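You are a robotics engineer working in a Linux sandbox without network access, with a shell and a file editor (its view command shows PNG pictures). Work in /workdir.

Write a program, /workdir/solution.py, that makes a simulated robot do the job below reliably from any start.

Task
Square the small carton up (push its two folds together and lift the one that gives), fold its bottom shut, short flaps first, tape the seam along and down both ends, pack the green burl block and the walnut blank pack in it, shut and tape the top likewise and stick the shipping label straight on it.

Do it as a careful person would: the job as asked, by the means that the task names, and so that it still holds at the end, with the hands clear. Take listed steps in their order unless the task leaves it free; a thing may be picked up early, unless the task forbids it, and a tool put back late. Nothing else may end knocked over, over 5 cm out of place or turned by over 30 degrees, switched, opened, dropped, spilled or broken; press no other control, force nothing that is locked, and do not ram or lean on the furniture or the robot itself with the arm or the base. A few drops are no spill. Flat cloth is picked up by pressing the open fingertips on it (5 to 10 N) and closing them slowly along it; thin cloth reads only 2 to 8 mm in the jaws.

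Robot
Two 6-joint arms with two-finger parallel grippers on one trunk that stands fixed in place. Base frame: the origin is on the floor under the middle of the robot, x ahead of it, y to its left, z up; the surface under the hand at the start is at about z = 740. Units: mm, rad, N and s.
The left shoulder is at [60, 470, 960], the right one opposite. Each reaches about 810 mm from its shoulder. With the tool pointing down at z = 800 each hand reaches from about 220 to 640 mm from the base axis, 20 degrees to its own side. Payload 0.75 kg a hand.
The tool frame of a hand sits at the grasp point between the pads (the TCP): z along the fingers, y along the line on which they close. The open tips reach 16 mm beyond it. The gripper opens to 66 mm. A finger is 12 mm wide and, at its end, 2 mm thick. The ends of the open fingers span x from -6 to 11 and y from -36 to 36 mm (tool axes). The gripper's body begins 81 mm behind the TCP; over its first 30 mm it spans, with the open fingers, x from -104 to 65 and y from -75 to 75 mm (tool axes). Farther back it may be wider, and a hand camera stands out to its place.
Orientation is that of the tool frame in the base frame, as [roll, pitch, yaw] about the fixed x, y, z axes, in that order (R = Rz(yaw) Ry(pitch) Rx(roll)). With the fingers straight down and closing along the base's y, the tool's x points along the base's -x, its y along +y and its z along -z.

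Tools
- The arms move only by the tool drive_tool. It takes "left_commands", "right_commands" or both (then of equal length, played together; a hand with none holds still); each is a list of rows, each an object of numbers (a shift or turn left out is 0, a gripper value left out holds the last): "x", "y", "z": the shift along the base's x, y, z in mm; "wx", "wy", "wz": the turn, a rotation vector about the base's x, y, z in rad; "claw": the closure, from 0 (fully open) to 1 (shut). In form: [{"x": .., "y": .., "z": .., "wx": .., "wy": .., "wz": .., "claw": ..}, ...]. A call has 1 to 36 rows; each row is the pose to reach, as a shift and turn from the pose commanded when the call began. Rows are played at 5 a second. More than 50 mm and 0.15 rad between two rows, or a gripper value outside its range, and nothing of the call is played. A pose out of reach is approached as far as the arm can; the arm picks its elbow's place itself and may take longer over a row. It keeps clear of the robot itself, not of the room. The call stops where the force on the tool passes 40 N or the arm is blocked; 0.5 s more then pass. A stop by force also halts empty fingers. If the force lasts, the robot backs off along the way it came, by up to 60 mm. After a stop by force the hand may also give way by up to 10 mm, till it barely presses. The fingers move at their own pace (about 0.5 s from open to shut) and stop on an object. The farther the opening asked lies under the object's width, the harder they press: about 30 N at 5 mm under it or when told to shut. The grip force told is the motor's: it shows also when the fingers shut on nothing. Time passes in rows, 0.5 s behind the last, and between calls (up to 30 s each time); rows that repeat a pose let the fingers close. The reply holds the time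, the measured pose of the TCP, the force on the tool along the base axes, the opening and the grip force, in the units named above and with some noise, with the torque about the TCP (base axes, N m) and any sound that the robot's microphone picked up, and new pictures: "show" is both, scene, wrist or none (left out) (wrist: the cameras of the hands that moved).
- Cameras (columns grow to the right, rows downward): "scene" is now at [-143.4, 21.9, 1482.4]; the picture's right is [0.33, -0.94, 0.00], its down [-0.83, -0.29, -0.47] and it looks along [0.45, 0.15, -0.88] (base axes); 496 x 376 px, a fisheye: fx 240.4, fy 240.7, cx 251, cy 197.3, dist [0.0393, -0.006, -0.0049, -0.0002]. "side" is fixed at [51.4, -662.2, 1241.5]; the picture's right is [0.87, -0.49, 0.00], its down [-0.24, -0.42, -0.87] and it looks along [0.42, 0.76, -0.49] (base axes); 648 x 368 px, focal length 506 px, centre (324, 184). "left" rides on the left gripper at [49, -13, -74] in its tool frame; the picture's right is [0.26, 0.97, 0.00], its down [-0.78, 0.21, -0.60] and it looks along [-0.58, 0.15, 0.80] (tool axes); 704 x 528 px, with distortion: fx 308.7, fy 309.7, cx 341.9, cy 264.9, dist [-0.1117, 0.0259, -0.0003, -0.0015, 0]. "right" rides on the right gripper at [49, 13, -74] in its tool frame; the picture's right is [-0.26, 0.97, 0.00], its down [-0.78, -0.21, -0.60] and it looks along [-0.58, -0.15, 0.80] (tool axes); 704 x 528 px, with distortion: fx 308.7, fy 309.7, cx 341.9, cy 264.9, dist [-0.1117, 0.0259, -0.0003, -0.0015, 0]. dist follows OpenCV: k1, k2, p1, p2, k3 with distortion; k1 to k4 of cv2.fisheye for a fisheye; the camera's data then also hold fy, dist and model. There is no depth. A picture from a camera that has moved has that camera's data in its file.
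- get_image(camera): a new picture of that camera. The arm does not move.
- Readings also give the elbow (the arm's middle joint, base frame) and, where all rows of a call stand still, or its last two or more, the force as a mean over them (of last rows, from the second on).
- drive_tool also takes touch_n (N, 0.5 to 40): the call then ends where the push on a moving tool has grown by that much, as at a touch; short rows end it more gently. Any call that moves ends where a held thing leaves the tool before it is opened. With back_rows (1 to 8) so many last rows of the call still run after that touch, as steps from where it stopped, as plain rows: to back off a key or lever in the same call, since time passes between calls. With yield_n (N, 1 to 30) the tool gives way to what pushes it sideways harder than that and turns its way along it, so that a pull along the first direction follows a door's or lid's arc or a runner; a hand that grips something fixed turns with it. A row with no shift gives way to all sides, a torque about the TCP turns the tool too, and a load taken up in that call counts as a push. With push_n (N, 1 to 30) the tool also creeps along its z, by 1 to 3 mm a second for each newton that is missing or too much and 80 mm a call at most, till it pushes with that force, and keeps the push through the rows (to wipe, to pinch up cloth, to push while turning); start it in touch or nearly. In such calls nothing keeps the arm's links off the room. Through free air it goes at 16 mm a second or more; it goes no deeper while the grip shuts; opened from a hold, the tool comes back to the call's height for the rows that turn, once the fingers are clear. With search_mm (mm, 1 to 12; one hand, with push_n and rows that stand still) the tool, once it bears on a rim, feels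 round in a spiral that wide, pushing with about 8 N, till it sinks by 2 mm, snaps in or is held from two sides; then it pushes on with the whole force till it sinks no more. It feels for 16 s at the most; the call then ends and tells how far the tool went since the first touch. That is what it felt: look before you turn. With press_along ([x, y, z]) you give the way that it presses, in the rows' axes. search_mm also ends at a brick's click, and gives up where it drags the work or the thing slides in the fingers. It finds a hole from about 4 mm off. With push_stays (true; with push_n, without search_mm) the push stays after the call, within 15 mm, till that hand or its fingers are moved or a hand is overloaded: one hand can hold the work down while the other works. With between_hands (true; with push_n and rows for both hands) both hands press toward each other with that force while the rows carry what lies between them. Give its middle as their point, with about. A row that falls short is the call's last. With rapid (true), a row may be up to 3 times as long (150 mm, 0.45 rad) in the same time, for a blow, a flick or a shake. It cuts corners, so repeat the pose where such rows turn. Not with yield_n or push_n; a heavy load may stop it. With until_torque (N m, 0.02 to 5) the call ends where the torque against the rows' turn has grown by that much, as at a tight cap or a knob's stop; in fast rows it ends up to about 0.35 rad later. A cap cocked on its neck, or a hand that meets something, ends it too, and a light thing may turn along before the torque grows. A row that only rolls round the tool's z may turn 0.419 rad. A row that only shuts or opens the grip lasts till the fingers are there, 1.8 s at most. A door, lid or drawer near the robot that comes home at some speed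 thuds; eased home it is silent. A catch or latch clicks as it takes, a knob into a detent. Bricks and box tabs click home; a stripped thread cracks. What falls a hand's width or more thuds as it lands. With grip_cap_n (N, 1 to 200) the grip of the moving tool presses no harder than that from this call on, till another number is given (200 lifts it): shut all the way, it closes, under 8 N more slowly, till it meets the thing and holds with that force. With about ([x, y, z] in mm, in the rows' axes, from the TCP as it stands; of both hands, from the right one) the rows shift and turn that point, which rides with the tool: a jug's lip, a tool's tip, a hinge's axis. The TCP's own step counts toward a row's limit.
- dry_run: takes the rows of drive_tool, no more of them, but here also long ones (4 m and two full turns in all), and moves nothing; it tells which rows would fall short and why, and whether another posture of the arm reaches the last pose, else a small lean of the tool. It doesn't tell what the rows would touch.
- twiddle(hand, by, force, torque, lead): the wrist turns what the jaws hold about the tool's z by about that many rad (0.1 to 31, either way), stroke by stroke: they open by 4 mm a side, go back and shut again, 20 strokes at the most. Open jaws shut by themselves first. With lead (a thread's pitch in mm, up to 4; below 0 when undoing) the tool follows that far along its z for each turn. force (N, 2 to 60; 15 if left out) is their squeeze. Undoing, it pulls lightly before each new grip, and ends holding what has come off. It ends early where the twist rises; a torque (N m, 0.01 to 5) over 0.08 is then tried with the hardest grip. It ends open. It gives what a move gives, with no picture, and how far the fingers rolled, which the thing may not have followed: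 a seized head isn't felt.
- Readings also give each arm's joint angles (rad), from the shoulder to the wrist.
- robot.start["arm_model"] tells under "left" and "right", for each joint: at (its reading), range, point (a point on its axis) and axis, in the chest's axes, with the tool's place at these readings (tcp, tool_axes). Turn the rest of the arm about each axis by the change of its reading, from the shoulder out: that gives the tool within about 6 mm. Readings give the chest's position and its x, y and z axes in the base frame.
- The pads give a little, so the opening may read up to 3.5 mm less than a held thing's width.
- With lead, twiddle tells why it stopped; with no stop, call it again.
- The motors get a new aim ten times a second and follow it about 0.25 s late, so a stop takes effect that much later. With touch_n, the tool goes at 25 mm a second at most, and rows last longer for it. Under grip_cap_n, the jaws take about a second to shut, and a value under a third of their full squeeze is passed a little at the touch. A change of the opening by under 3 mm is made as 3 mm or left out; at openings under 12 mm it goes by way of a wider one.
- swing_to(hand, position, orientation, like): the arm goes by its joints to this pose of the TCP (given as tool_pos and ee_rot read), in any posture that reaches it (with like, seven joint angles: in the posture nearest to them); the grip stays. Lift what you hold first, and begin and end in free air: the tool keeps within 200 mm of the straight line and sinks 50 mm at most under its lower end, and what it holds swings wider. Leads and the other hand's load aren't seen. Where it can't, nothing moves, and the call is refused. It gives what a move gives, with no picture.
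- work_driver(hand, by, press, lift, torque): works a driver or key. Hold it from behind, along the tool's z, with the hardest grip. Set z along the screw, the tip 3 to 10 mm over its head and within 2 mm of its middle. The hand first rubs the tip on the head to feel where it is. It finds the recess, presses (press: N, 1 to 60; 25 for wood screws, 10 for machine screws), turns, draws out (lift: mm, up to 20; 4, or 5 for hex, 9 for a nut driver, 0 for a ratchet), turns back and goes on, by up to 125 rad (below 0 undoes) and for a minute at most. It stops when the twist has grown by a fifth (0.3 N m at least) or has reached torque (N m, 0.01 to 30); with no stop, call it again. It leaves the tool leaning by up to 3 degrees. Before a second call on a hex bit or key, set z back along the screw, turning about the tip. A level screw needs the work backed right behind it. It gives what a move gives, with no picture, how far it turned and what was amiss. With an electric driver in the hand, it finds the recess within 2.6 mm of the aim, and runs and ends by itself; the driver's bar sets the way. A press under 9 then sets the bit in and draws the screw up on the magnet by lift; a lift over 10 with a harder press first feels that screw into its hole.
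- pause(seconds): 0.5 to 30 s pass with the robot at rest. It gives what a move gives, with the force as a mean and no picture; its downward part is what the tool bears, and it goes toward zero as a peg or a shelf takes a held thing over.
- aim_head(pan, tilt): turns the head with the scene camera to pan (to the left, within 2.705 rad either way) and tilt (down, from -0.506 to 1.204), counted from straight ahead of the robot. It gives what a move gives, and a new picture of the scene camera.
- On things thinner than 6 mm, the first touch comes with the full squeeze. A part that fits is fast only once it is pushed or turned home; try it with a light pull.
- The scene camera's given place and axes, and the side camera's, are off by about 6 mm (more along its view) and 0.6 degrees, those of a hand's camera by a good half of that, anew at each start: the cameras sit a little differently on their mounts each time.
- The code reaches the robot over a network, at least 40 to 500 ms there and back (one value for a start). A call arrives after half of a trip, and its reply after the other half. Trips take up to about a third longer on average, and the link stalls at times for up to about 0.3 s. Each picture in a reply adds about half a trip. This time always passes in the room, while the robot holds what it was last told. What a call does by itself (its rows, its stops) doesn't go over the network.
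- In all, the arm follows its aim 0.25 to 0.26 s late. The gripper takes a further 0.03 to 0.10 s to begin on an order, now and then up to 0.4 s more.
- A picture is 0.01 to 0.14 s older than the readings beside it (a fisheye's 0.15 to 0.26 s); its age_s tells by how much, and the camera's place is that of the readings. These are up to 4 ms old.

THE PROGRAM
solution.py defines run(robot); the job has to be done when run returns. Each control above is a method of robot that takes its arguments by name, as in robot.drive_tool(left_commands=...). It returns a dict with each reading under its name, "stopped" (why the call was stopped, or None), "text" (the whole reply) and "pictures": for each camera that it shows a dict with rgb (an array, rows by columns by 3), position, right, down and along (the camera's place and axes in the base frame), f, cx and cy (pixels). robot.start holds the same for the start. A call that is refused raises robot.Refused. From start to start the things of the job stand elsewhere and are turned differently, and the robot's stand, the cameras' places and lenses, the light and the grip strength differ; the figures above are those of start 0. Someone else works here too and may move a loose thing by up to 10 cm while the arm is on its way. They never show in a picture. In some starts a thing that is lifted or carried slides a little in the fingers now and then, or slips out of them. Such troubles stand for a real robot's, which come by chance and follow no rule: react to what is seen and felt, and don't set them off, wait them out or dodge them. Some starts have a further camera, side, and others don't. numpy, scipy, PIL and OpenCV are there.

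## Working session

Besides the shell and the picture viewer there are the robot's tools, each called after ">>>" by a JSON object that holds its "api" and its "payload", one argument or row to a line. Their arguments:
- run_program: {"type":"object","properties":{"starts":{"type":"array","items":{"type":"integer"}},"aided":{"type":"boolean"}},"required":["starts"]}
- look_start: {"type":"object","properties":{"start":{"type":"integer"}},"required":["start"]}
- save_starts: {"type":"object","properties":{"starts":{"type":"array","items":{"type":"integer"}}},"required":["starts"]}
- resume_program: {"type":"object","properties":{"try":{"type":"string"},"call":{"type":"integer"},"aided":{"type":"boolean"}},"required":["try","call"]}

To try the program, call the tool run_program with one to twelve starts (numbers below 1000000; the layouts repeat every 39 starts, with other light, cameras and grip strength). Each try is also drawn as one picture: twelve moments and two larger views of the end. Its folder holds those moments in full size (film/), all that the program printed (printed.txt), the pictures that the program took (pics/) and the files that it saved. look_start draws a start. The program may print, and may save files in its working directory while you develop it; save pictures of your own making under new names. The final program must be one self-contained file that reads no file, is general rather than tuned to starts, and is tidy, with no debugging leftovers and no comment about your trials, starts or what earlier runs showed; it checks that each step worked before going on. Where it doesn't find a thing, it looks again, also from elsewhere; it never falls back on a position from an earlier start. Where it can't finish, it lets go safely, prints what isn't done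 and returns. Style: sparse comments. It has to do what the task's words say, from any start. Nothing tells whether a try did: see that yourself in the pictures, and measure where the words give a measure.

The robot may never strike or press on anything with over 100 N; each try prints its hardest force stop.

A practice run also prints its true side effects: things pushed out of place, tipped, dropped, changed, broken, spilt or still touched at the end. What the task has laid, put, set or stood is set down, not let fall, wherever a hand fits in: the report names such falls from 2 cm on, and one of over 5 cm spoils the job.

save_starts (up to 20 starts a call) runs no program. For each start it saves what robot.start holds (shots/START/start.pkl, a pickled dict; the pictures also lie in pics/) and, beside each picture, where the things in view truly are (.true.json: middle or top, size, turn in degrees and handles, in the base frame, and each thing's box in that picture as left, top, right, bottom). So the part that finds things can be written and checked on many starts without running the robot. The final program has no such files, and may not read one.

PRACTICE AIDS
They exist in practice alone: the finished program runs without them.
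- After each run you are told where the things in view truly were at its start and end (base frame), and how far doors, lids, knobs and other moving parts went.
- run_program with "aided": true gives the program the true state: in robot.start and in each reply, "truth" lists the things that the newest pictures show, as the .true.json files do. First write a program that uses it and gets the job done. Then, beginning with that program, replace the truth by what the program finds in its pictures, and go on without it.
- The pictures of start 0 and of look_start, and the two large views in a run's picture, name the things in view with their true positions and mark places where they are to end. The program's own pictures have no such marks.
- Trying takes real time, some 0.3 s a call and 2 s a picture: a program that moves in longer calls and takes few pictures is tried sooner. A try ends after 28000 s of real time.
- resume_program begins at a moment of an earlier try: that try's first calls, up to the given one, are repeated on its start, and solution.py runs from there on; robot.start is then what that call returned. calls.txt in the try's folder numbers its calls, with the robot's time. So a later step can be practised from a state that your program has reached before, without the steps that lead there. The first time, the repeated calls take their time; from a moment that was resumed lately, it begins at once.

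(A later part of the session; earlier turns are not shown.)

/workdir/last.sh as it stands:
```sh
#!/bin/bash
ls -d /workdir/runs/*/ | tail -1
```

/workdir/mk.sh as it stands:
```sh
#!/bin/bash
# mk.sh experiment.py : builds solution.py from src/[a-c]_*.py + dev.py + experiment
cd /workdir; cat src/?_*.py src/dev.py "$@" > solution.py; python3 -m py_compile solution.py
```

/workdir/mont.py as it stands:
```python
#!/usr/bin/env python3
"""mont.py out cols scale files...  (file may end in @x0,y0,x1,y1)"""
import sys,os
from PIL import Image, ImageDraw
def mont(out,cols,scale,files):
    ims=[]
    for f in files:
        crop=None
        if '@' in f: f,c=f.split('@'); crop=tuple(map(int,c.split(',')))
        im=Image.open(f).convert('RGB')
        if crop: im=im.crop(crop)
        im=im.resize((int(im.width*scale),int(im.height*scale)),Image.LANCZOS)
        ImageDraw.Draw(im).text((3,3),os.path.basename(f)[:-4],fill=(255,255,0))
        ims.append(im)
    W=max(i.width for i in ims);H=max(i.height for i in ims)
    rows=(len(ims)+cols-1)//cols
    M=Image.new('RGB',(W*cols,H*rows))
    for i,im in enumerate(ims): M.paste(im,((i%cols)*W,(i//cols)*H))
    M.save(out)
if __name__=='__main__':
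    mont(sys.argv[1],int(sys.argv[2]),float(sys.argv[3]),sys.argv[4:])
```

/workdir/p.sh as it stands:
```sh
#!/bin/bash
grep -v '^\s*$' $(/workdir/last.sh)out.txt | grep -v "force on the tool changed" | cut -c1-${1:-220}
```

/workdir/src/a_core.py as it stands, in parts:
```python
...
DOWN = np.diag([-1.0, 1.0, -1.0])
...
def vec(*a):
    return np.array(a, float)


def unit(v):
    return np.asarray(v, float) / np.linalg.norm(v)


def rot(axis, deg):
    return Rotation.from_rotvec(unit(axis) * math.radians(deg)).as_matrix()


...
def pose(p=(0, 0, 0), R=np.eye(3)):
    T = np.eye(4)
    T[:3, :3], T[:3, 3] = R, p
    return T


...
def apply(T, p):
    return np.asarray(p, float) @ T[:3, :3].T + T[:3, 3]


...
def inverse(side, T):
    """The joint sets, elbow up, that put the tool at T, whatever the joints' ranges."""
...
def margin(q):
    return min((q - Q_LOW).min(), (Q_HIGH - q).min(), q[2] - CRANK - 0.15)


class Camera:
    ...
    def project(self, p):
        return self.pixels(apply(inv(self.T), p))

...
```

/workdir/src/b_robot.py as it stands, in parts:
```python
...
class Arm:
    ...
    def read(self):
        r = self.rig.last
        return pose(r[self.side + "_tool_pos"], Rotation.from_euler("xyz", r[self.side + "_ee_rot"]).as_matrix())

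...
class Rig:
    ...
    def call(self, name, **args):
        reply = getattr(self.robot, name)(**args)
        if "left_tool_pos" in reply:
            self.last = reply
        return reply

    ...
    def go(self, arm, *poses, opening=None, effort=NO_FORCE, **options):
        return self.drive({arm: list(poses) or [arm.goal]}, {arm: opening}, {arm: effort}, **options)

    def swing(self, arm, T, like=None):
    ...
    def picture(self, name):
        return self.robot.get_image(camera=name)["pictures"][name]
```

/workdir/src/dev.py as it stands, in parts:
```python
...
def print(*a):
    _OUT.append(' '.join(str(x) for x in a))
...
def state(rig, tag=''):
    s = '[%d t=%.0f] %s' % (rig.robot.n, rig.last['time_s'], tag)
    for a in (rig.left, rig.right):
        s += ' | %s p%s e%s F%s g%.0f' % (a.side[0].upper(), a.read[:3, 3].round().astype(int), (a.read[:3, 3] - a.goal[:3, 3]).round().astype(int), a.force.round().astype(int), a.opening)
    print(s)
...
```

View /workdir/v/a.png

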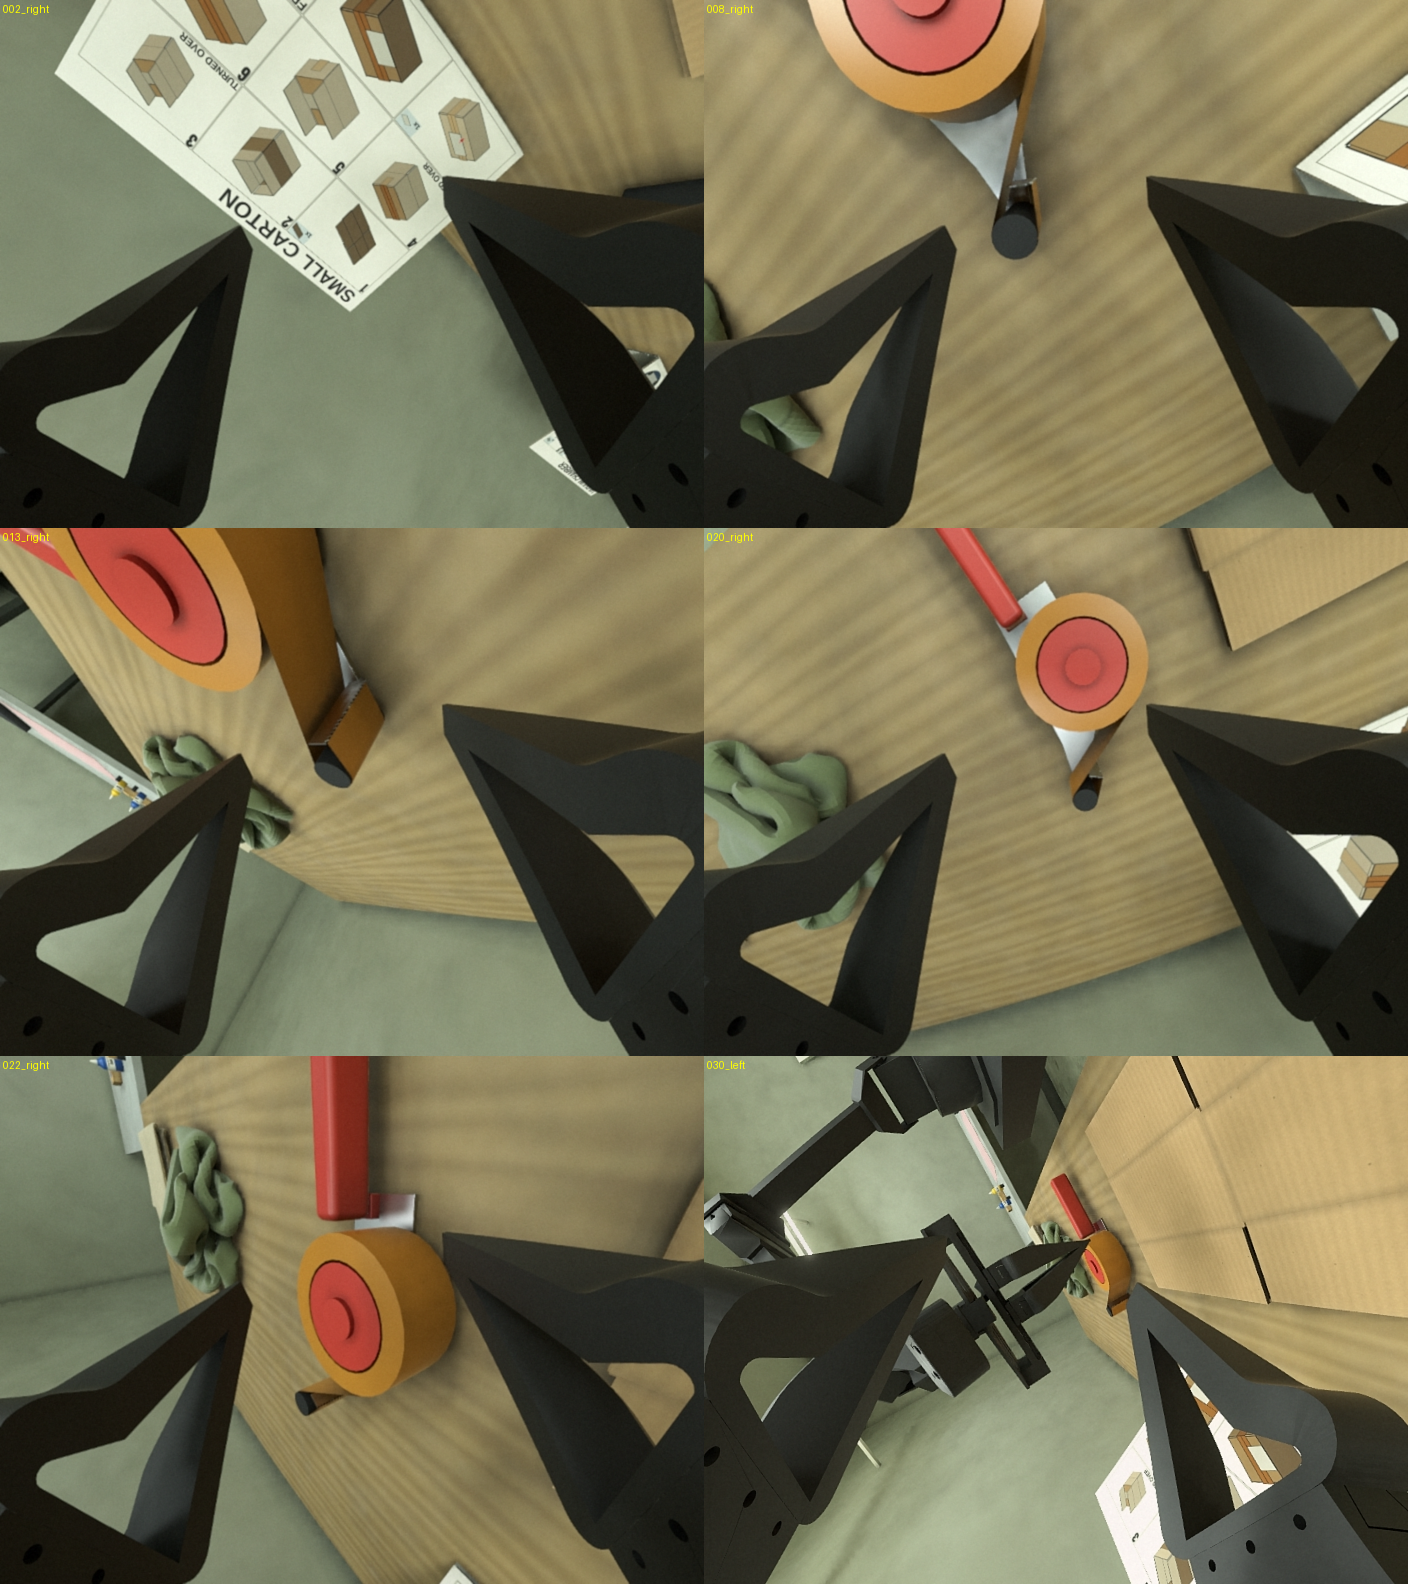

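```bash
cd /workdir && cat > lib.py <<'E'
import json, pickle, glob, sys
exec(open('/workdir/src/a_core.py').read())
from PIL import Image, ImageDraw
np.set_printoptions(precision=1, suppress=True, linewidth=200)
def load(png):
    d = json.load(open(png[:-4] + '.json'))
    d = d.get('camera', d) if isinstance(d.get('camera'), dict) else d
    d['rgb'] = np.array(Image.open(png).convert('RGB'))
    return d
def ortho(cam, T, u0, u1, v0, v1, s=2.0, grid=20):
    us, vs = np.arange(u0, u1, 1 / s), np.arange(v1, v0, -1 / s)
    U, V = np.meshgrid(us, vs)
    px = cam.project(apply(T, np.stack([U, V, 0 * U], -1))).astype(np.float32)
    im = Image.fromarray(cv2.remap(cam.rgb, px[..., 0], px[..., 1], cv2.INTER_CUBIC))
    d = ImageDraw.Draw(im)
    if grid:
        for u in range(int(math.ceil(u0 / grid)) * grid, int(u1), grid):
            for v in range(int(math.ceil(v0 / grid)) * grid, int(v1), grid):
                x, y = (u - u0) * s, (v1 - v) * s
                d.line([x - 2, y, x + 2, y], fill=(0, 255, 255)); d.line([x, y - 2, x, y + 2], fill=(0, 255, 255))
            d.text(((u - u0) * s - 8, 0), str(u), fill=(255, 255, 0))
        for v in range(int(math.ceil(v0 / grid)) * grid, int(v1), grid): d.text((0, (v1 - v) * s - 5), str(v), fill=(255, 255, 0))
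    return im
def stack(ims, out, cols=1):
    W, H = max(i.width for i in ims), max(i.height for i in ims)
    M = Image.new('RGB', (W * cols, H * ((len(ims) + cols - 1) // cols)))
    for k, i in enumerate(ims): M.paste(i, (k % cols * W, k // cols * H))
    M.save(out)
E
cat runs/006_start1/pics/020_right.json | head -c 700; python3 - <<'E'
exec(open('/workdir/lib.py').read())
P='/workdir/runs/006_start1/pics/'
ims=[]
for f,z,box,s in (('020',795,(-180,180,-80,80),3),('008',795,(20,180,-60,60),5)):
    c=Camera(load(P+f+'_right.png'))
    ims.append(ortho(c,pose([429,-543,z],rot(Z,5)),*box,s=s))
stack(ims,'/workdir/v/a.png')
E
```

```text
{"position": [432.2, -547.1, 1056.7], "right": [0.496, 0.8683, -0.0069], "down": [0.7671, -0.4344, 0.4721], "along": [0.4069, -0.2395, -0.8815], "f": 308.7, "cx": 341.9, "cy": 264.9, "fy": 309.7, "dist": [-0.1117, 0.0259, -0.0003, -0.0015, 0], "model": "radial", "age_s": 0.046}
```

View /workdir/v/a.png

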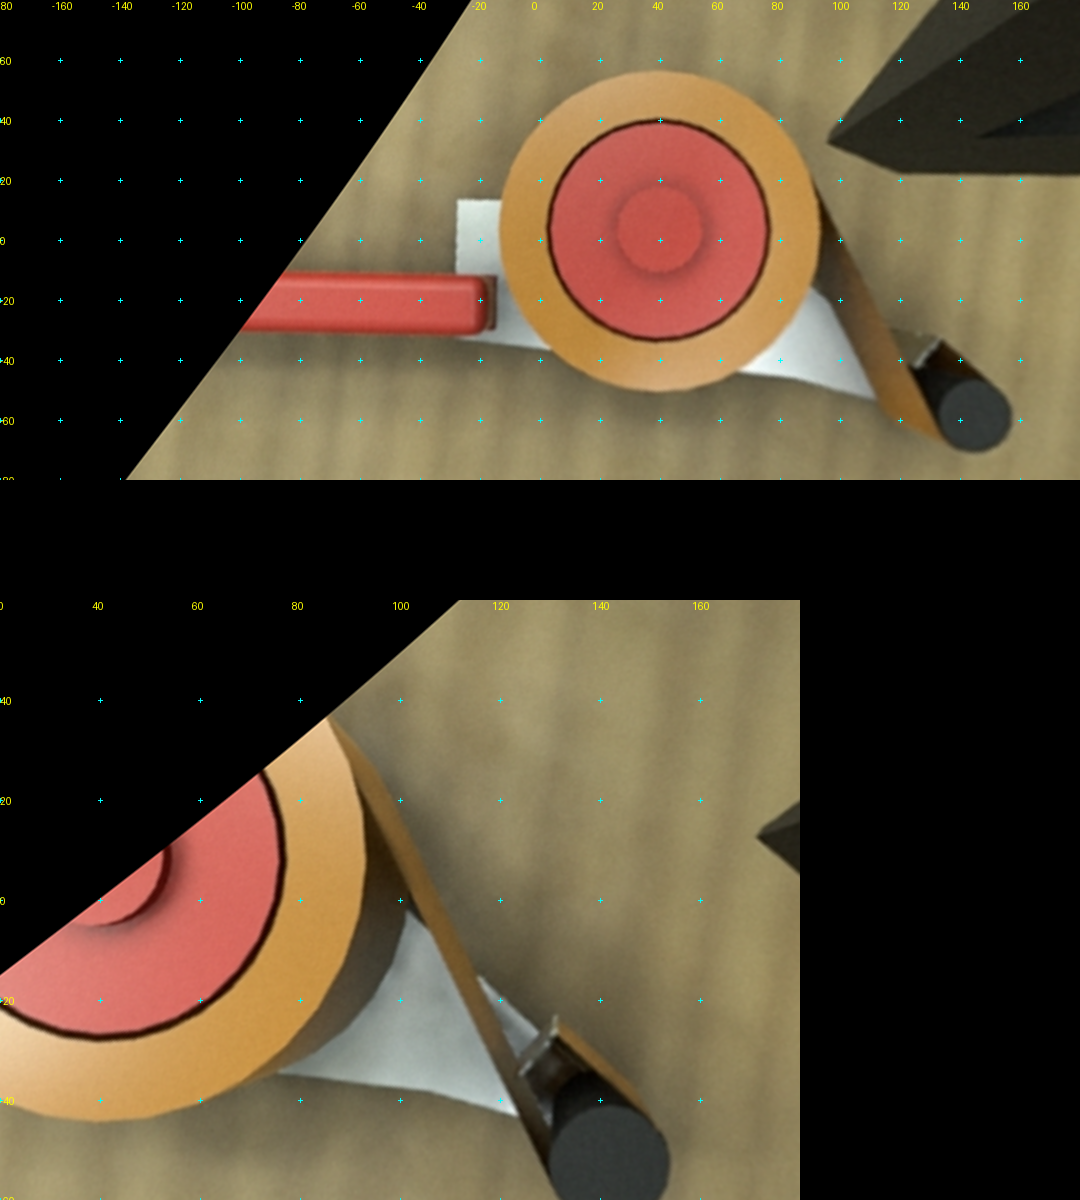

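```bash
cd /workdir
cat ex/e4.py ex/e5.py; cat runs/009_start1/out.txt | cut -c1-220 | head -20; cat runs/010_start1/out.txt | cut -c1-220 | head -20
```

```text
def experiment(rig):
    L, R = rig.left, rig.right
    rig.call('aim_head', pan=-0.3, tilt=0.95)
    first = True
    for tl, tr in [(12, 0), (12, 12), (20, 20), (45, 45)]:
        rig.picture('side')
        c = rig.robot.truth['small carton']['centre']
        x, y0 = c[0], c[1] + 110
        RL = rot(X, -tl) @ rot(Z, -90) @ DOWN
        RR = rot(X, tr) @ rot(Z, 90) @ DOWN
        def tp(y, z, Rm):
            return pose(vec(x, y, z) - Rm @ vec(0, 0, 16), Rm)
        if first:
            rig.swing(R, tp(y0 - 390, 840, RR))
            rig.go(L, tp(y0 + 20, 870, RL))
        first = False
        rig.drive({L: [tp(y0 + 20, 790, RL), tp(y0 + 20, 755, RL)], R: [tp(y0 - 390, 790, RR), tp(y0 - 390, 755, RR)]}, speed=80)
        rig.go(L, shifted(L.cmd, [0, 0, -25]), touch_n=3)
        rig.go(R, shifted(R.cmd, [0, 0, -25]), touch_n=3)
        print('== tilts', tl, tr)
        for k in range(5):
            d = 30 if k == 0 else 13
            if rig.drive({L: [shifted(L.cmd, [0, -d, 0])], R: [shifted(R.cmd, [0, d, 0])]}, speed=40): break
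            snap(rig, 'k%d' % k)
            if rig.robot.truth['small carton left wall']['now'] > 4: return
        rig.picture('left'); rig.picture('right')
        rig.drive({L: [tp(y0 + 20, 745, RL), tp(y0 + 20, 790, RL)], R: [tp(y0 - 390, 745, RR), tp(y0 - 390, 790, RR)]}, speed=80)
def experiment(rig):
    L, R = rig.left, rig.right
    rig.call('aim_head', pan=-0.1, tilt=0.95)
    first = True
    for mode, tl, tr, gl, gr in [('side', 17, 17, 66, 66), ('side', 30, 5, 66, 66), ('poke', 40, 40, 0, 9), ('poke', 40, 40, 0, 5)]:
        rig.picture('scene')
        C = flat_frame(rig)
        if mode == 'side':
            RL = rot(X, -tl) @ rot(Z, -90) @ DOWN
            RR = rot(X, tr) @ rot(Z, 90) @ DOWN
            ol = orr = vec(0, 0, 16)
        else:
            RL = rot(X, -tl) @ DOWN
            RR = rot(X, tr) @ DOWN
            ol, orr = vec(0, gl / 2 + 2, 16), vec(0, -gr / 2 - 2, 16)
        def lp(y, z): return C @ pose(vec(0, y, z) - RL @ ol, RL)
        def rp(y, z): return C @ pose(vec(0, y, z) - RR @ orr, RR)
        rig.drive({L: [lp(130, 110)], R: [rp(-285, 110)]}, {L: 1 - gl / 66, R: 1 - gr / 66})
        rig.drive({L: [lp(130, 14)], R: [rp(-285, 14)]}, speed=80)
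        rig.go(L, shifted(L.cmd, [0, 0, -25]), touch_n=3)
        rig.go(R, shifted(R.cmd, [0, 0, -25]), touch_n=3)
        print('== ', mode, tl, tr, gl, gr)
        ey = C[:3, 1]
        rig.drive({L: [shifted(L.cmd, -ey * 22)], R: [shifted(R.cmd, ey * 27)]}, speed=40)
        snap(rig, 'touch', ('left', 'right'))
        rig.drive({L: [shifted(L.cmd, -ey * 20)], R: [shifted(R.cmd, ey * 28)]}, speed=40)
        snap(rig, 'push', ('scene',))
        rig.go(R, shifted(R.cmd, Z * 30), speed=20)
        snap(rig, 'liftR', ('scene',))
        if rig.robot.truth['small carton left wall']['now'] > 4: return
        rig.go(R, shifted(R.cmd, -Z * 30), speed=40)
        rig.go(L, shifted(L.cmd, Z * 30), speed=20)
        snap(rig, 'liftL', ('scene',))
        if rig.robot.truth['small carton left wall']['now'] > 4: return
        rig.go(L, shifted(L.cmd, -Z * 30), speed=40)
        rig.drive({L: [lp(130, 3), lp(130, 60)], R: [rp(-285, 3), rp(-285, 60)]}, speed=80)cat: runs/009_start1/out.txt: No such file or directory
cat: runs/010_start1/out.txt: No such file or directory
```

```bash
cd /workdir && cat >> src/dev.py <<'E'
def gun_frame(rig):
    t = rig.robot.truth['red tape gun']
    return pose([t['centre'][0], t['centre'][1], 740], rot(Z, t['yaw']))
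def gun(rig, cam='side'):
    rig.picture(cam)
    t = rig.robot.truth['red tape gun']
    return 'gun c%s yaw%d tilt%d h%s z%s' % (np.array(t['centre']).astype(int), t['yaw'], t['tilt'], np.array(t['handles'][0]).astype(int), np.array(t['foot_top_z']).astype(int))
E
cat > ex/g1.py <<'E'
def experiment(rig):
    L, R = rig.left, rig.right
    rig.call('aim_head', pan=-0.6, tilt=0.9)
    first = True
    for u, tip in ((-42, 746), (-42, 760), (-90, 746)):
        print(gun(rig))
        G = gun_frame(rig)
        def at(z): return G @ pose(vec(u, -17, z - 740 + 16), DOWN)
        if first: rig.swing(R, at(900))
        first = False
        R.weight = 0
        rig.go(R, at(830), at(tip), opening=50)
        rig.go(R, opening=0, hold=4); state(rig, 'grip'); rig.picture('right')
        R.weight = 4.5
        for h in (20, 50, 90):
            rig.go(R, at(tip + h), speed=60); state(rig, 'h%d' % h); print('   ', gun(rig))
        rig.picture('right')
        rig.go(R, at(tip + 3), speed=50)
        R.weight = 0
        rig.go(R, opening=50, hold=3)
        rig.go(R, at(830))
E
./mk.sh ex/g1.py
```

```text
(no output)
```

>>> {"api": "run_program", "payload": {
  "starts": [1],
  "aided": true
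}}

```text
start 1: the program ran to its end; ended at 2 s after 2 calls; force stops 0; side effects: none; picture: runs/027_start1/film.png
truly, at the start (base frame, mm): small carton middle [395.0, -135.0, 742.0], turned -90.0 degrees; green burl block middle [335.0, 65.0, 757.0], turned -4.0 degrees; small carton inside top [350.0, -135.0, 818.0], turned -90.0 degrees; walnut blank pack middle [363.0, 146.0, 751.0], turned -14.0 degrees; shipping label middle [505.0, 140.0, 815.0], turned -90.0 degrees; label feeder middle [531.0, 140.0, 777.0], turned -90.0 degrees; maple pen blank middle [347.0, 315.0, 785.0], turned -90.0 degrees; small carton left bottom flap middle [310.0, -100.0, 748.0], turned to 0.0 degrees (shut 90.0, open 0.0); small carton front bottom flap middle [306.0, -135.0, 742.0], turned to 0.0 degrees (shut 90.0, open 0.0); maple pen blank middle [347.0, 360.0, 785.0], turned -90.0 degrees; small carton left wall middle [395.0, -100.0, 748.0], turned to 2.0 degrees (shut 90.0, open 0.0); blue sealing ring middle [281.0, 331.0, 767.0], turned -90.0 degrees; small carton back bottom flap middle [306.0, -285.0, 751.0], turned to 0.0 degrees (shut 90.0, open 0.0); small carton back wall middle [395.0, -285.0, 751.0], turned to 178.0 degrees (shut 90.0, open 0.0); small carton left top flap middle [480.0, -100.0, 748.0], turned to 0.0 degrees (shut 90.0, open 0.0); maple pen blank middle [347.0, 405.0, 785.0], turned -90.0 degrees
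truly, at the end (base frame, mm): small carton middle [395.0, -135.0, 742.0], turned -90.0 degrees; green burl block middle [335.0, 65.0, 757.0], turned -4.0 degrees; small carton inside top [350.0, -135.0, 818.0], turned -90.0 degrees; walnut blank pack middle [363.0, 146.0, 751.0], turned -14.0 degrees; shipping label middle [505.0, 140.0, 815.0], turned -90.0 degrees; label feeder middle [531.0, 140.0, 777.0], turned -90.0 degrees; maple pen blank middle [347.0, 315.0, 785.0], turned -90.0 degrees; small carton left bottom flap middle [310.0, -100.0, 748.0], turned to 0.0 degrees (shut 90.0, open 0.0); small carton front bottom flap middle [306.0, -135.0, 742.0], turned to 0.0 degrees (shut 90.0, open 0.0); maple pen blank middle [347.0, 360.0, 785.0], turned -90.0 degrees; small carton left wall middle [395.0, -100.0, 748.0], turned to 2.0 degrees (shut 90.0, open 0.0); blue sealing ring middle [281.0, 331.0, 767.0], turned -90.0 degrees; small carton back bottom flap middle [306.0, -285.0, 751.0], turned to 0.0 degrees (shut 90.0, open 0.0); small carton back wall middle [395.0, -285.0, 751.0], turned to 178.0 degrees (shut 90.0, open 0.0); small carton left top flap middle [480.0, -100.0, 748.0], turned to 0.0 degrees (shut 90.0, open 0.0); maple pen blank middle [347.0, 405.0, 785.0], turned -90.0 degrees
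truly, parts that move: small carton left bottom flap turns from 90 (shut) to 0 (open) degrees: 0 at the start, 0 to 0 on the way, 0 at the end; small carton front bottom flap turns from 90 (shut) to 0 (open) degrees: 0 at the start, 0 to 0 on the way, 0 at the end; small carton left wall turns from 90 (shut) to 0 (open) degrees: 2 at the start, 2 to 2 on the way, 2 at the end; small carton back bottom flap turns from 90 (shut) to 0 (open) degrees: 0 at the start, 0 to 0 on the way, 0 at the end; small carton back wall turns from 90 (shut) to 0 (open) degrees: 178 at the start, 178 to 178 on the way, 178 at the end; small carton left top flap turns from 90 (shut) to 0 (open) degrees: 0 at the start, 0 to 0 on the way, 0 at the end
```

```bash
cd /workdir && ./p.sh | sed 's/| L [^|]*//' ; ls $(./last.sh)/pics | grep png | tr '\n' ' '
```

```text
Traceback (most recent call last):
  File "solution.py", line 387, in run
    experiment(rig)
    ~~~~~~~~~~^^^^^
  File "solution.py", line 434, in experiment
    print(gun(rig))
          ~~~^^^^^
  File "solution.py", line 427, in gun
    t = rig.robot.truth['red tape gun']
        ~~~~~~~~~~~~~~~^^^^^^^^^^^^^^^^
KeyError: 'red tape gun'
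000_left.png 000_right.png 000_scene.png 000_side.png 001_scene.png 002_side.png 
```

```bash
cd /workdir && python3 - <<'E'
import re
s=open('src/dev.py').read()
s=s[:s.index('def gun(rig')]+'''def gun(rig, cams=('right', 'scene', 'side')):
    for cam in cams:
        rig.picture(cam)
        for t in rig.robot.fresh.get('truth', []):
            if t['name'] == 'red tape gun':
                return 'gun(%s) c%s yaw%d tilt%d h%s z%s' % (cam, np.array(t['centre']).astype(int), t['yaw'], t['tilt'], np.array(t['handles'][0]).astype(int), np.array(t['foot_top_z']).astype(int))
    return 'gun unseen'
'''
open('src/dev.py','w').write(s)
s=open('ex/g1.py').read()
s=s.replace("    first = True\n","    rig.swing(R, pose([480, -520, 930], DOWN))\n").replace("        if first: rig.swing(R, at(900))\n        first = False\n","").replace("rig.go(R, at(830))","rig.go(R, at(830), pose([480, -520, 930], DOWN))").replace("rig.go(R, at(830), at(tip)","rig.go(R, at(880), at(830), at(tip)")
open('ex/g1.py','w').write(s)
E
./mk.sh ex/g1.py
```

```text
(no output)
```

>>> {"api": "run_program", "payload": {
  "starts": [1],
  "aided": true
}}

```text
start 1: the program ran to its end; ended at 51 s after 44 calls; force stops 0; side effects: none; picture: runs/028_start1/film.png
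truly, at the start (base frame, mm): small carton middle [395.0, -135.0, 742.0], turned -90.0 degrees; green burl block middle [335.0, 65.0, 757.0], turned -4.0 degrees; small carton inside top [350.0, -135.0, 818.0], turned -90.0 degrees; walnut blank pack middle [363.0, 146.0, 751.0], turned -14.0 degrees; shipping label middle [505.0, 140.0, 815.0], turned -90.0 degrees; label feeder middle [531.0, 140.0, 777.0], turned -90.0 degrees; maple pen blank middle [347.0, 315.0, 785.0], turned -90.0 degrees; small carton left bottom flap middle [310.0, -100.0, 748.0], turned to 0.0 degrees (shut 90.0, open 0.0); small carton front bottom flap middle [306.0, -135.0, 742.0], turned to 0.0 degrees (shut 90.0, open 0.0); maple pen blank middle [347.0, 360.0, 785.0], turned -90.0 degrees; small carton left wall middle [395.0, -100.0, 748.0], turned to 2.0 degrees (shut 90.0, open 0.0); blue sealing ring middle [281.0, 331.0, 767.0], turned -90.0 degrees; small carton back bottom flap middle [306.0, -285.0, 751.0], turned to 0.0 degrees (shut 90.0, open 0.0); small carton back wall middle [395.0, -285.0, 751.0], turned to 178.0 degrees (shut 90.0, open 0.0); small carton left top flap middle [480.0, -100.0, 748.0], turned to 0.0 degrees (shut 90.0, open 0.0); maple pen blank middle [347.0, 405.0, 785.0], turned -90.0 degrees
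truly, at the end (base frame, mm): small carton middle [395.0, -135.0, 742.0], turned -90.0 degrees; green burl block middle [335.0, 65.0, 757.0], turned -4.0 degrees; small carton inside top [350.0, -135.0, 818.0], turned -90.0 degrees; walnut blank pack middle [363.0, 146.0, 751.0], turned -14.0 degrees; shipping label middle [505.0, 140.0, 815.0], turned -90.0 degrees; red tape gun middle [428.0, -551.0, 769.0], turned 6.0 degrees; label feeder middle [531.0, 140.0, 777.0], turned -90.0 degrees; maple pen blank middle [347.0, 315.0, 785.0], turned -90.0 degrees; small carton right top flap middle [480.0, -320.0, 744.0], turned to -0.0 degrees (shut 90.0, open 0.0); small carton right wall middle [395.0, -320.0, 744.0], turned to 2.0 degrees (shut 90.0, open 0.0); small carton back top flap middle [484.0, -285.0, 751.0], turned to 0.0 degrees (shut 90.0, open 0.0); maple pen blank middle [347.0, 360.0, 785.0], turned -90.0 degrees; blue sealing ring middle [281.0, 331.0, 767.0], turned -90.0 degrees; small carton back wall middle [395.0, -285.0, 751.0], turned to 178.0 degrees (shut 90.0, open 0.0); small carton left wall middle [395.0, -100.0, 748.0], turned to 2.0 degrees (shut 90.0, open 0.0); small carton left top flap middle [480.0, -100.0, 748.0], turned to 0.0 degrees (shut 90.0, open 0.0)
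truly, parts that move: small carton left bottom flap turns from 90 (shut) to 0 (open) degrees: 0 at the start, 0 to 0 on the way, 0 at the end; small carton front bottom flap turns from 90 (shut) to 0 (open) degrees: 0 at the start, 0 to 0 on the way, 0 at the end; small carton left wall turns from 90 (shut) to 0 (open) degrees: 2 at the start, 2 to 2 on the way, 2 at the end; small carton back bottom flap turns from 90 (shut) to 0 (open) degrees: 0 at the start, 0 to 0 on the way, 0 at the end; small carton back wall turns from 90 (shut) to 0 (open) degrees: 178 at the start, 178 to 178 on the way, 178 at the end; small carton left top flap turns from 90 (shut) to 0 (open) degrees: 0 at the start, 0 to 0 on the way, 0 at the end; small carton back top flap turns from 90 (shut) to 0 (open) degrees: 0 at the start, 0 to 0 on the way, 0 at the end; small carton right top flap turns from 90 (shut) to 0 (open) degrees: -0 at the start, -0 to -0 on the way, -0 at the end
```

```bash
cd /workdir && ./p.sh | sed 's/| L [^|]*//' ; ls $(./last.sh)/pics | grep png | tr '\n' ' '
```

```text
gun(right) c[ 429 -543  769] yaw5 tilt0 h[ 337 -568  769] z[740 798]
[5 t=8] grip | R p[ 391 -564  763] e[ 2 -1  1] F[0 1 1] g22
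[7 t=9] h20 | R p[ 387 -563  779] e[-2  0 -3] F[ 0  0 -6] g22
    gun(right) c[ 426 -542  783] yaw6 tilt5 h[ 335 -568  790] z[739 826]
[9 t=10] h50 | R p[ 388 -564  809] e[-1  0 -3] F[ 0  1 -6] g22
    gun(right) c[ 428 -542  806] yaw6 tilt15 h[ 340 -568  829] z[738 873]
[11 t=12] h90 | R p[ 388 -564  848] e[-1  0 -4] F[ 0  0 -6] g22
    gun(right) c[ 428 -541  835] yaw6 tilt28 h[ 348 -567  878] z[736 933]
gun(right) c[ 429 -546  769] yaw5 tilt0 h[ 338 -572  769] z[740 798]
[19 t=23] grip | R p[ 390 -568  776] e[ 1 -1  0] F[0 1 4] g22
[21 t=24] h20 | R p[ 386 -567  792] e[-3 -1 -4] F[ 0  1 -6] g22
    gun(right) c[ 425 -545  784] yaw5 tilt1 h[ 333 -571  785] z[753 816]
[23 t=26] h50 | R p[ 387 -567  821] e[-2 -1 -5] F[ 0  0 -7] g22
    gun(right) c[ 426 -545  814] yaw6 tilt1 h[ 335 -571  815] z[781 846]
[25 t=28] h90 | R p[ 386 -567  862] e[-2 -1 -4] F[ 0  0 -6] g22
    gun(right) c[ 426 -545  855] yaw6 tilt1 h[ 334 -571  856] z[822 887]
gun(right) c[ 428 -547  769] yaw6 tilt0 h[ 336 -573  769] z[740 798]
[33 t=39] grip | R p[ 342 -574  761] e[ 2 -1 -1] F[0 1 4] g22
[35 t=40] h20 | R p[ 338 -574  780] e[-2  0 -2] F[ 0  0 -5] g22
    gun(right) c[ 425 -546  780] yaw6 tilt5 h[ 334 -573  788] z[738 823]
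[37 t=42] h50 | R p[ 340 -576  811] e[ 0 -3 -1] F[ 1  0 -6] g22
    gun(right) c[ 426 -547  799] yaw7 tilt13 h[ 338 -575  820] z[735 862]
[39 t=44] h90 | R p[ 340 -576  852] e[ 0 -2  0] F[ 0  0 -4] g22
    gun(right) c[ 424 -547  823] yaw7 tilt23 h[ 341 -574  860] z[737 910]
000_left.png 000_right.png 000_scene.png 000_side.png 001_scene.png 003_right.png 007_right.png 009_right.png 011_right.png 013_right.png 014_right.png 019_right.png 023_right.png 025_right.png 027_right.png 030_right.png 031_right.png 036_right.png 039_right.png 042_right.png 044_right.png 046_right.png 047_right.png 
```

```bash
cd /workdir
P=runs/028_start1/pics && python3 mont.py v/a.png 2 0.8 $P/019_right.png $P/030_right.png
```

```text
(no output)
```

View /workdir/v/a.png

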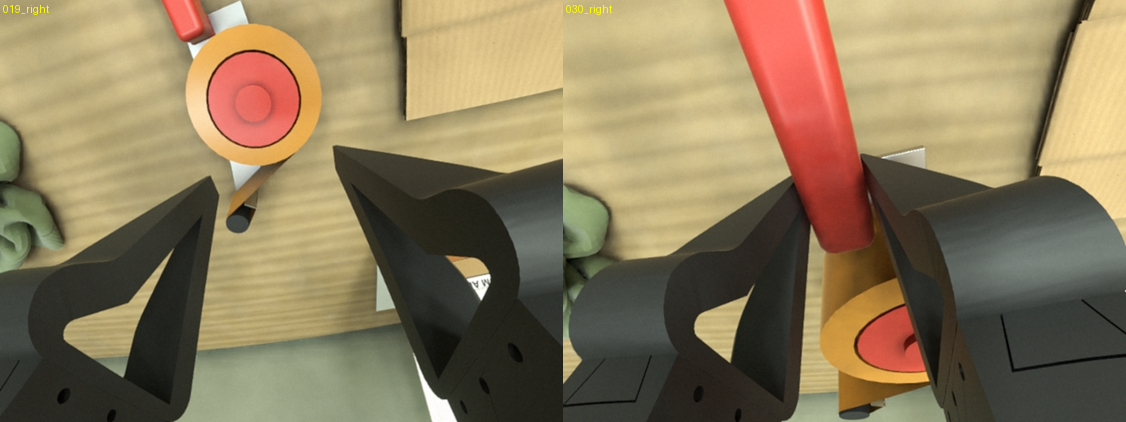

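```bash
cd /workdir && cat > k1.py <<'E'
exec(open('/workdir/lib.py').read())
np.set_printoptions(precision=2)
ROLLER = vec(141.5, -50.5, 29)
def grip(flip=False, alpha=0):
    return pose(vec(-42, -17, 34), rot(Y, -alpha) @ (rot(Z, 180) if flip else np.eye(3)) @ DOWN)
def gunpose(p, travel, lean):
    v = -unit(travel); u = -Z; w = np.cross(u, v)
    R = rot(w, -lean) @ np.column_stack([u, v, w])
    return pose(p - R @ ROLLER, R)
for flip in (False, True):
  for c, yaw in (((400, -150), 0), ((400, -100), 30), ((420, 0), 30),((400,-150),45)):
    t = rot(Z, yaw) @ Y
    print('flip', flip, c, yaw)
    for top in (841, 917):
      for s, dz, lean in ((-122, -50, 15), (-110, 12, 0), (0, 12, -25), (110, 12, -55), (122, -50, -60)):
        G = gunpose(vec(*c, top + dz) + t * s, t, lean)
        T = G @ grip(flip)
        print('  ', top, s, lean, T[:3, 3].round(), ['%s m%.2f' % (q, margin(q)) for q in inverse('right', T)])
      if flip: break
E
python3 k1.py
```

```text
flip False (400, -150) 0
   841 -122 15 [ 395. -352.  960.] ['[ 0.72  0.14  2.74 -2.41  1.37  0.08] m0.36', '[ 0.72  0.14  2.74  0.74 -1.37 -3.06] m-0.01']
   841 -110 0 [ 395. -294. 1036.] ['[ 0.92 -0.11  2.54 -2.1   1.16 -0.6 ] m0.56', '[ 0.92 -0.11  2.54  1.04 -1.16  2.55] m0.50']
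   841 0 -25 [ 395. -103. 1033.] ['[ 1.22  0.35  1.9  -1.8   1.3  -1.3 ] m0.87', '[ 1.22  0.35  1.9   1.34 -1.3   1.85] m0.53']
   841 110 -55 [395.  91. 986.] ['[ 1.33  1.03  0.81 -1.63  1.34 -2.26] m0.19', '[ 1.33  1.03  0.81  1.51 -1.34  0.88] m0.19']
   841 122 -60 [395. 114. 912.] ['[ 1.34  1.34  0.44 -1.62  1.35 -2.41] m-0.12', '[ 1.34  1.34  0.44  1.52 -1.35  0.73] m-0.12']
   917 -122 15 [ 395. -352. 1036.] ['[ 0.72 -0.24  2.68 -2.29  1.07 -0.24] m0.42', '[ 0.72 -0.24  2.68  0.85 -1.07  2.9 ] m0.15']
   917 -110 0 [ 395. -294. 1112.] ['[ 0.92 -0.32  2.42 -1.94  1.02 -0.94] m0.68', '[ 0.92 -0.32  2.42  1.2  -1.02  2.2 ] m0.68']
   917 0 -25 [ 395. -103. 1109.] ['[ 1.22  0.21  1.81 -1.73  1.25 -1.53] m0.94', '[ 1.22  0.21  1.81  1.41 -1.25  1.61] m0.58']
   917 110 -55 [ 395.   91. 1062.] ['[ 1.33  0.95  0.71 -1.59  1.34 -2.44] m0.27', '[ 1.33  0.95  0.71  1.55 -1.34  0.7 ] m0.27']
   917 122 -60 [395. 114. 988.] ['[ 1.34  1.19  0.47 -1.59  1.34 -2.52] m0.03', '[ 1.34  1.19  0.47  1.55 -1.34  0.62] m0.03']
flip False (400, -100) 30
   841 -122 15 [ 497. -277.  960.] ['[0.34 0.3  2.38 2.94 1.12 0.35] m0.11', '[ 0.34  0.3   2.38 -0.21 -1.12 -2.79] m0.26']
   841 -110 0 [ 467. -227. 1036.] ['[ 0.55  0.04  2.36 -3.11  0.83 -0.02] m-0.06', '[ 0.55  0.04  2.36  0.03 -0.83  3.12] m-0.07']
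   841 0 -25 [ 372.  -62. 1033.] ['[ 1.15  0.21  2.12 -2.34  0.94 -0.98] m0.71', '[ 1.15  0.21  2.12  0.81 -0.94  2.16] m0.89']
   841 110 -55 [275. 106. 986.] ['[ 1.48  0.67  1.51 -1.95  1.08 -1.82] m0.55', '[ 1.48  0.67  1.51  1.19 -1.08  1.32] m0.55']
   841 122 -60 [264. 126. 912.] ['[ 1.51  0.88  1.4  -1.98  1.14 -1.82] m0.34', '[ 1.51  0.88  1.4   1.17 -1.14  1.32] m0.34']
   917 -122 15 [ 497. -277. 1036.] ['[0.34 0.06 2.34 2.89 0.84 0.43] m0.16', '[ 0.34  0.06  2.34 -0.25 -0.84 -2.71] m0.34']
   917 -110 0 [ 467. -227. 1112.] ['[ 0.55 -0.14  2.25 -3.09  0.54 -0.04] m-0.04', '[ 0.55 -0.14  2.25  0.05 -0.54  3.1 ] m-0.05']
   917 0 -25 [ 372.  -62. 1109.] ['[ 1.15  0.06  2.02 -2.17  0.78 -1.24] m0.88', '[ 1.15  0.06  2.02  0.97 -0.78  1.9 ] m1.05']
   917 110 -55 [ 275.  106. 1062.] ['[ 1.48  0.54  1.46 -1.85  1.02 -2.02] m0.68', '[ 1.48  0.54  1.46  1.29 -1.02  1.12] m0.68']
   917 122 -60 [264. 126. 988.] ['[ 1.51  0.72  1.41 -1.91  1.08 -1.98] m0.50', '[ 1.51  0.72  1.41  1.23 -1.08  1.16] m0.50']
flip False (420, 0) 30
   841 -122 15 [ 517. -177.  960.] ['[ 0.6   0.42  2.13 -3.05  0.99  0.21] m-0.00', '[ 0.6   0.42  2.13  0.09 -0.99 -2.93] m0.12']
   841 -110 0 [ 487. -127. 1036.] ['[ 0.76  0.24  2.06 -2.79  0.76 -0.26] m0.26', '[ 0.76  0.24  2.06  0.35 -0.76  2.88] m0.17']
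   841 0 -25 [ 392.   38. 1033.] ['[ 1.2   0.47  1.69 -2.18  0.87 -1.19] m0.75', '[ 1.2   0.47  1.69  0.96 -0.87  1.95] m0.75']
   841 110 -55 [295. 206. 986.] ['[ 1.46  1.04  0.78 -1.75  0.96 -2.22] m0.18', '[ 1.46  1.04  0.78  1.39 -0.96  0.92] m0.18']
   841 122 -60 [284. 226. 912.] ['[ 1.49  1.32  0.46 -1.72  0.98 -2.36] m-0.10', '[ 1.49  1.32  0.46  1.42 -0.98  0.78] m-0.10']
   917 -122 15 [ 517. -177. 1036.] ['[ 0.6   0.22  2.1  -3.03  0.75  0.18] m0.02', '[ 0.6   0.22  2.1   0.11 -0.75 -2.96] m0.09']
   917 -110 0 [ 487. -127. 1112.] ['[ 0.76  0.09  1.97 -2.66  0.54 -0.42] m0.39', '[ 0.76  0.09  1.97  0.48 -0.54  2.72] m0.33']
   917 0 -25 [ 392.   38. 1109.] ['[ 1.2   0.35  1.6  -2.    0.76 -1.44] m0.87', '[ 1.2   0.35  1.6   1.14 -0.76  1.7 ] m0.87']
   917 110 -55 [ 295.  206. 1062.] ['[ 1.46  0.96  0.68 -1.62  0.94 -2.45] m0.26', '[ 1.46  0.96  0.68  1.52 -0.94  0.7 ] m0.26']
   917 122 -60 [284. 226. 988.] ['[ 1.49  1.18  0.49 -1.64  0.97 -2.49] m0.04', '[ 1.49  1.18  0.49  1.5  -0.97  0.65] m0.04']
flip False (400, -150) 45
   841 -122 15 [ 539. -296.  960.] ['[0.1  0.41 2.15 2.36 1.13 0.66] m0.69', '[ 0.1   0.41  2.15 -0.78 -1.13 -2.49] m0.56']
   841 -110 0 [ 498. -255. 1036.] ['[0.24 0.12 2.24 2.44 0.93 0.47] m0.61', '[ 0.24  0.12  2.24 -0.7  -0.93 -2.67] m0.38']
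   841 0 -25 [ 363. -120. 1033.] ['[ 0.91  0.02  2.4  -2.98  0.86 -0.55] m0.07', '[ 0.91  0.02  2.4   0.17 -0.86  2.6 ] m0.45']
   841 110 -55 [226.  17. 986.] ['[ 1.5   0.35  2.12 -2.31  1.08 -1.44] m0.74', '[ 1.5   0.35  2.12  0.84 -1.08  1.7 ] m0.75']
   841 122 -60 [210.  33. 912.] ['[ 1.55  0.6   2.04 -2.31  1.22 -1.41] m0.62', '[ 1.55  0.6   2.04  0.83 -1.22  1.73] m0.61']
   917 -122 15 [ 539. -296. 1036.] ['[0.1  0.21 2.11 2.26 0.97 0.86] m0.79', '[ 0.1   0.21  2.11 -0.88 -0.97 -2.28] m0.77']
   917 -110 0 [ 498. -255. 1112.] ['[ 0.24 -0.05  2.14  2.26  0.73  0.73] m0.79', '[ 0.24 -0.05  2.14 -0.88 -0.73 -2.41] m0.64']
   917 0 -25 [ 363. -120. 1109.] ['[ 0.91 -0.17  2.29 -2.9   0.56 -0.64] m0.15', '[ 0.91 -0.17  2.29  0.24 -0.56  2.5 ] m0.55']
   917 110 -55 [ 226.   17. 1062.] ['[ 1.5   0.17  2.06 -2.19  0.93 -1.66] m0.86', '[ 1.5   0.17  2.06  0.96 -0.93  1.48] m0.90']
   917 122 -60 [210.  33. 988.] ['[ 1.55  0.38  2.05 -2.24  1.08 -1.58] m0.81', '[ 1.55  0.38  2.05  0.9  -1.08  1.56] m0.75']
flip True (400, -150) 0
   841 -122 15 [ 395. -352.  960.] ['[ 0.72  0.14  2.74 -2.41  1.37 -3.06] m-0.01', '[ 0.72  0.14  2.74  0.74 -1.37  0.08] m0.36']
   841 -110 0 [ 395. -294. 1036.] ['[ 0.92 -0.11  2.54 -2.1   1.16  2.55] m0.50', '[ 0.92 -0.11  2.54  1.04 -1.16 -0.6 ] m0.56']
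   841 0 -25 [ 395. -103. 1033.] ['[ 1.22  0.35  1.9  -1.8   1.3   1.85] m0.87', '[ 1.22  0.35  1.9   1.34 -1.3  -1.3 ] m0.53']
   841 110 -55 [395.  91. 986.] ['[ 1.33  1.03  0.81 -1.63  1.34  0.88] m0.19', '[ 1.33  1.03  0.81  1.51 -1.34 -2.26] m0.19']
   841 122 -60 [395. 114. 912.] ['[ 1.34  1.34  0.44 -1.62  1.35  0.73] m-0.12', '[ 1.34  1.34  0.44  1.52 -1.35 -2.41] m-0.12']
flip True (400, -100) 30
   841 -122 15 [ 497. -277.  960.] ['[ 0.34  0.3   2.38  2.94  1.12 -2.79] m0.11', '[ 0.34  0.3   2.38 -0.21 -1.12  0.35] m0.71']
   841 -110 0 [ 467. -227. 1036.] ['[ 0.55  0.04  2.36 -3.11  0.83  3.12] m-0.07', '[ 0.55  0.04  2.36  0.03 -0.83 -0.02] m0.74']
   841 0 -25 [ 372.  -62. 1033.] ['[ 1.15  0.21  2.12 -2.34  0.94  2.16] m0.71', '[ 1.15  0.21  2.12  0.81 -0.94 -0.98] m0.89']
   841 110 -55 [275. 106. 986.] ['[ 1.48  0.67  1.51 -1.95  1.08  1.32] m0.55', '[ 1.48  0.67  1.51  1.19 -1.08 -1.82] m0.55']
   841 122 -60 [264. 126. 912.] ['[ 1.51  0.88  1.4  -1.98  1.14  1.32] m0.34', '[ 1.51  0.88  1.4   1.17 -1.14 -1.82] m0.34']
flip True (420, 0) 30
   841 -122 15 [ 517. -177.  960.] ['[ 0.6   0.42  2.13 -3.05  0.99 -2.93] m-0.00', '[ 0.6   0.42  2.13  0.09 -0.99  0.21] m0.80']
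   841 -110 0 [ 487. -127. 1036.] ['[ 0.76  0.24  2.06 -2.79  0.76  2.88] m0.17', '[ 0.76  0.24  2.06  0.35 -0.76 -0.26] m0.98']
   841 0 -25 [ 392.   38. 1033.] ['[ 1.2   0.47  1.69 -2.18  0.87  1.95] m0.75', '[ 1.2   0.47  1.69  0.96 -0.87 -1.19] m0.75']
   841 110 -55 [295. 206. 986.] ['[ 1.46  1.04  0.78 -1.75  0.96  0.92] m0.18', '[ 1.46  1.04  0.78  1.39 -0.96 -2.22] m0.18']
   841 122 -60 [284. 226. 912.] ['[ 1.49  1.32  0.46 -1.72  0.98  0.78] m-0.10', '[ 1.49  1.32  0.46  1.42 -0.98 -2.36] m-0.10']
flip True (400, -150) 45
   841 -122 15 [ 539. -296.  960.] ['[ 0.1   0.41  2.15  2.36  1.13 -2.49] m0.56', '[ 0.1   0.41  2.15 -0.78 -1.13  0.66] m0.70']
   841 -110 0 [ 498. -255. 1036.] ['[ 0.24  0.12  2.24  2.44  0.93 -2.67] m0.38', '[ 0.24  0.12  2.24 -0.7  -0.93  0.47] m0.86']
   841 0 -25 [ 363. -120. 1033.] ['[ 0.91  0.02  2.4  -2.98  0.86  2.6 ] m0.07', '[ 0.91  0.02  2.4   0.17 -0.86 -0.55] m0.70']
   841 110 -55 [226.  17. 986.] ['[ 1.5   0.35  2.12 -2.31  1.08  1.7 ] m0.74', '[ 1.5   0.35  2.12  0.84 -1.08 -1.44] m0.75']
   841 122 -60 [210.  33. 912.] ['[ 1.55  0.6   2.04 -2.31  1.22  1.73] m0.62', '[ 1.55  0.6   2.04  0.83 -1.22 -1.41] m0.61']
```

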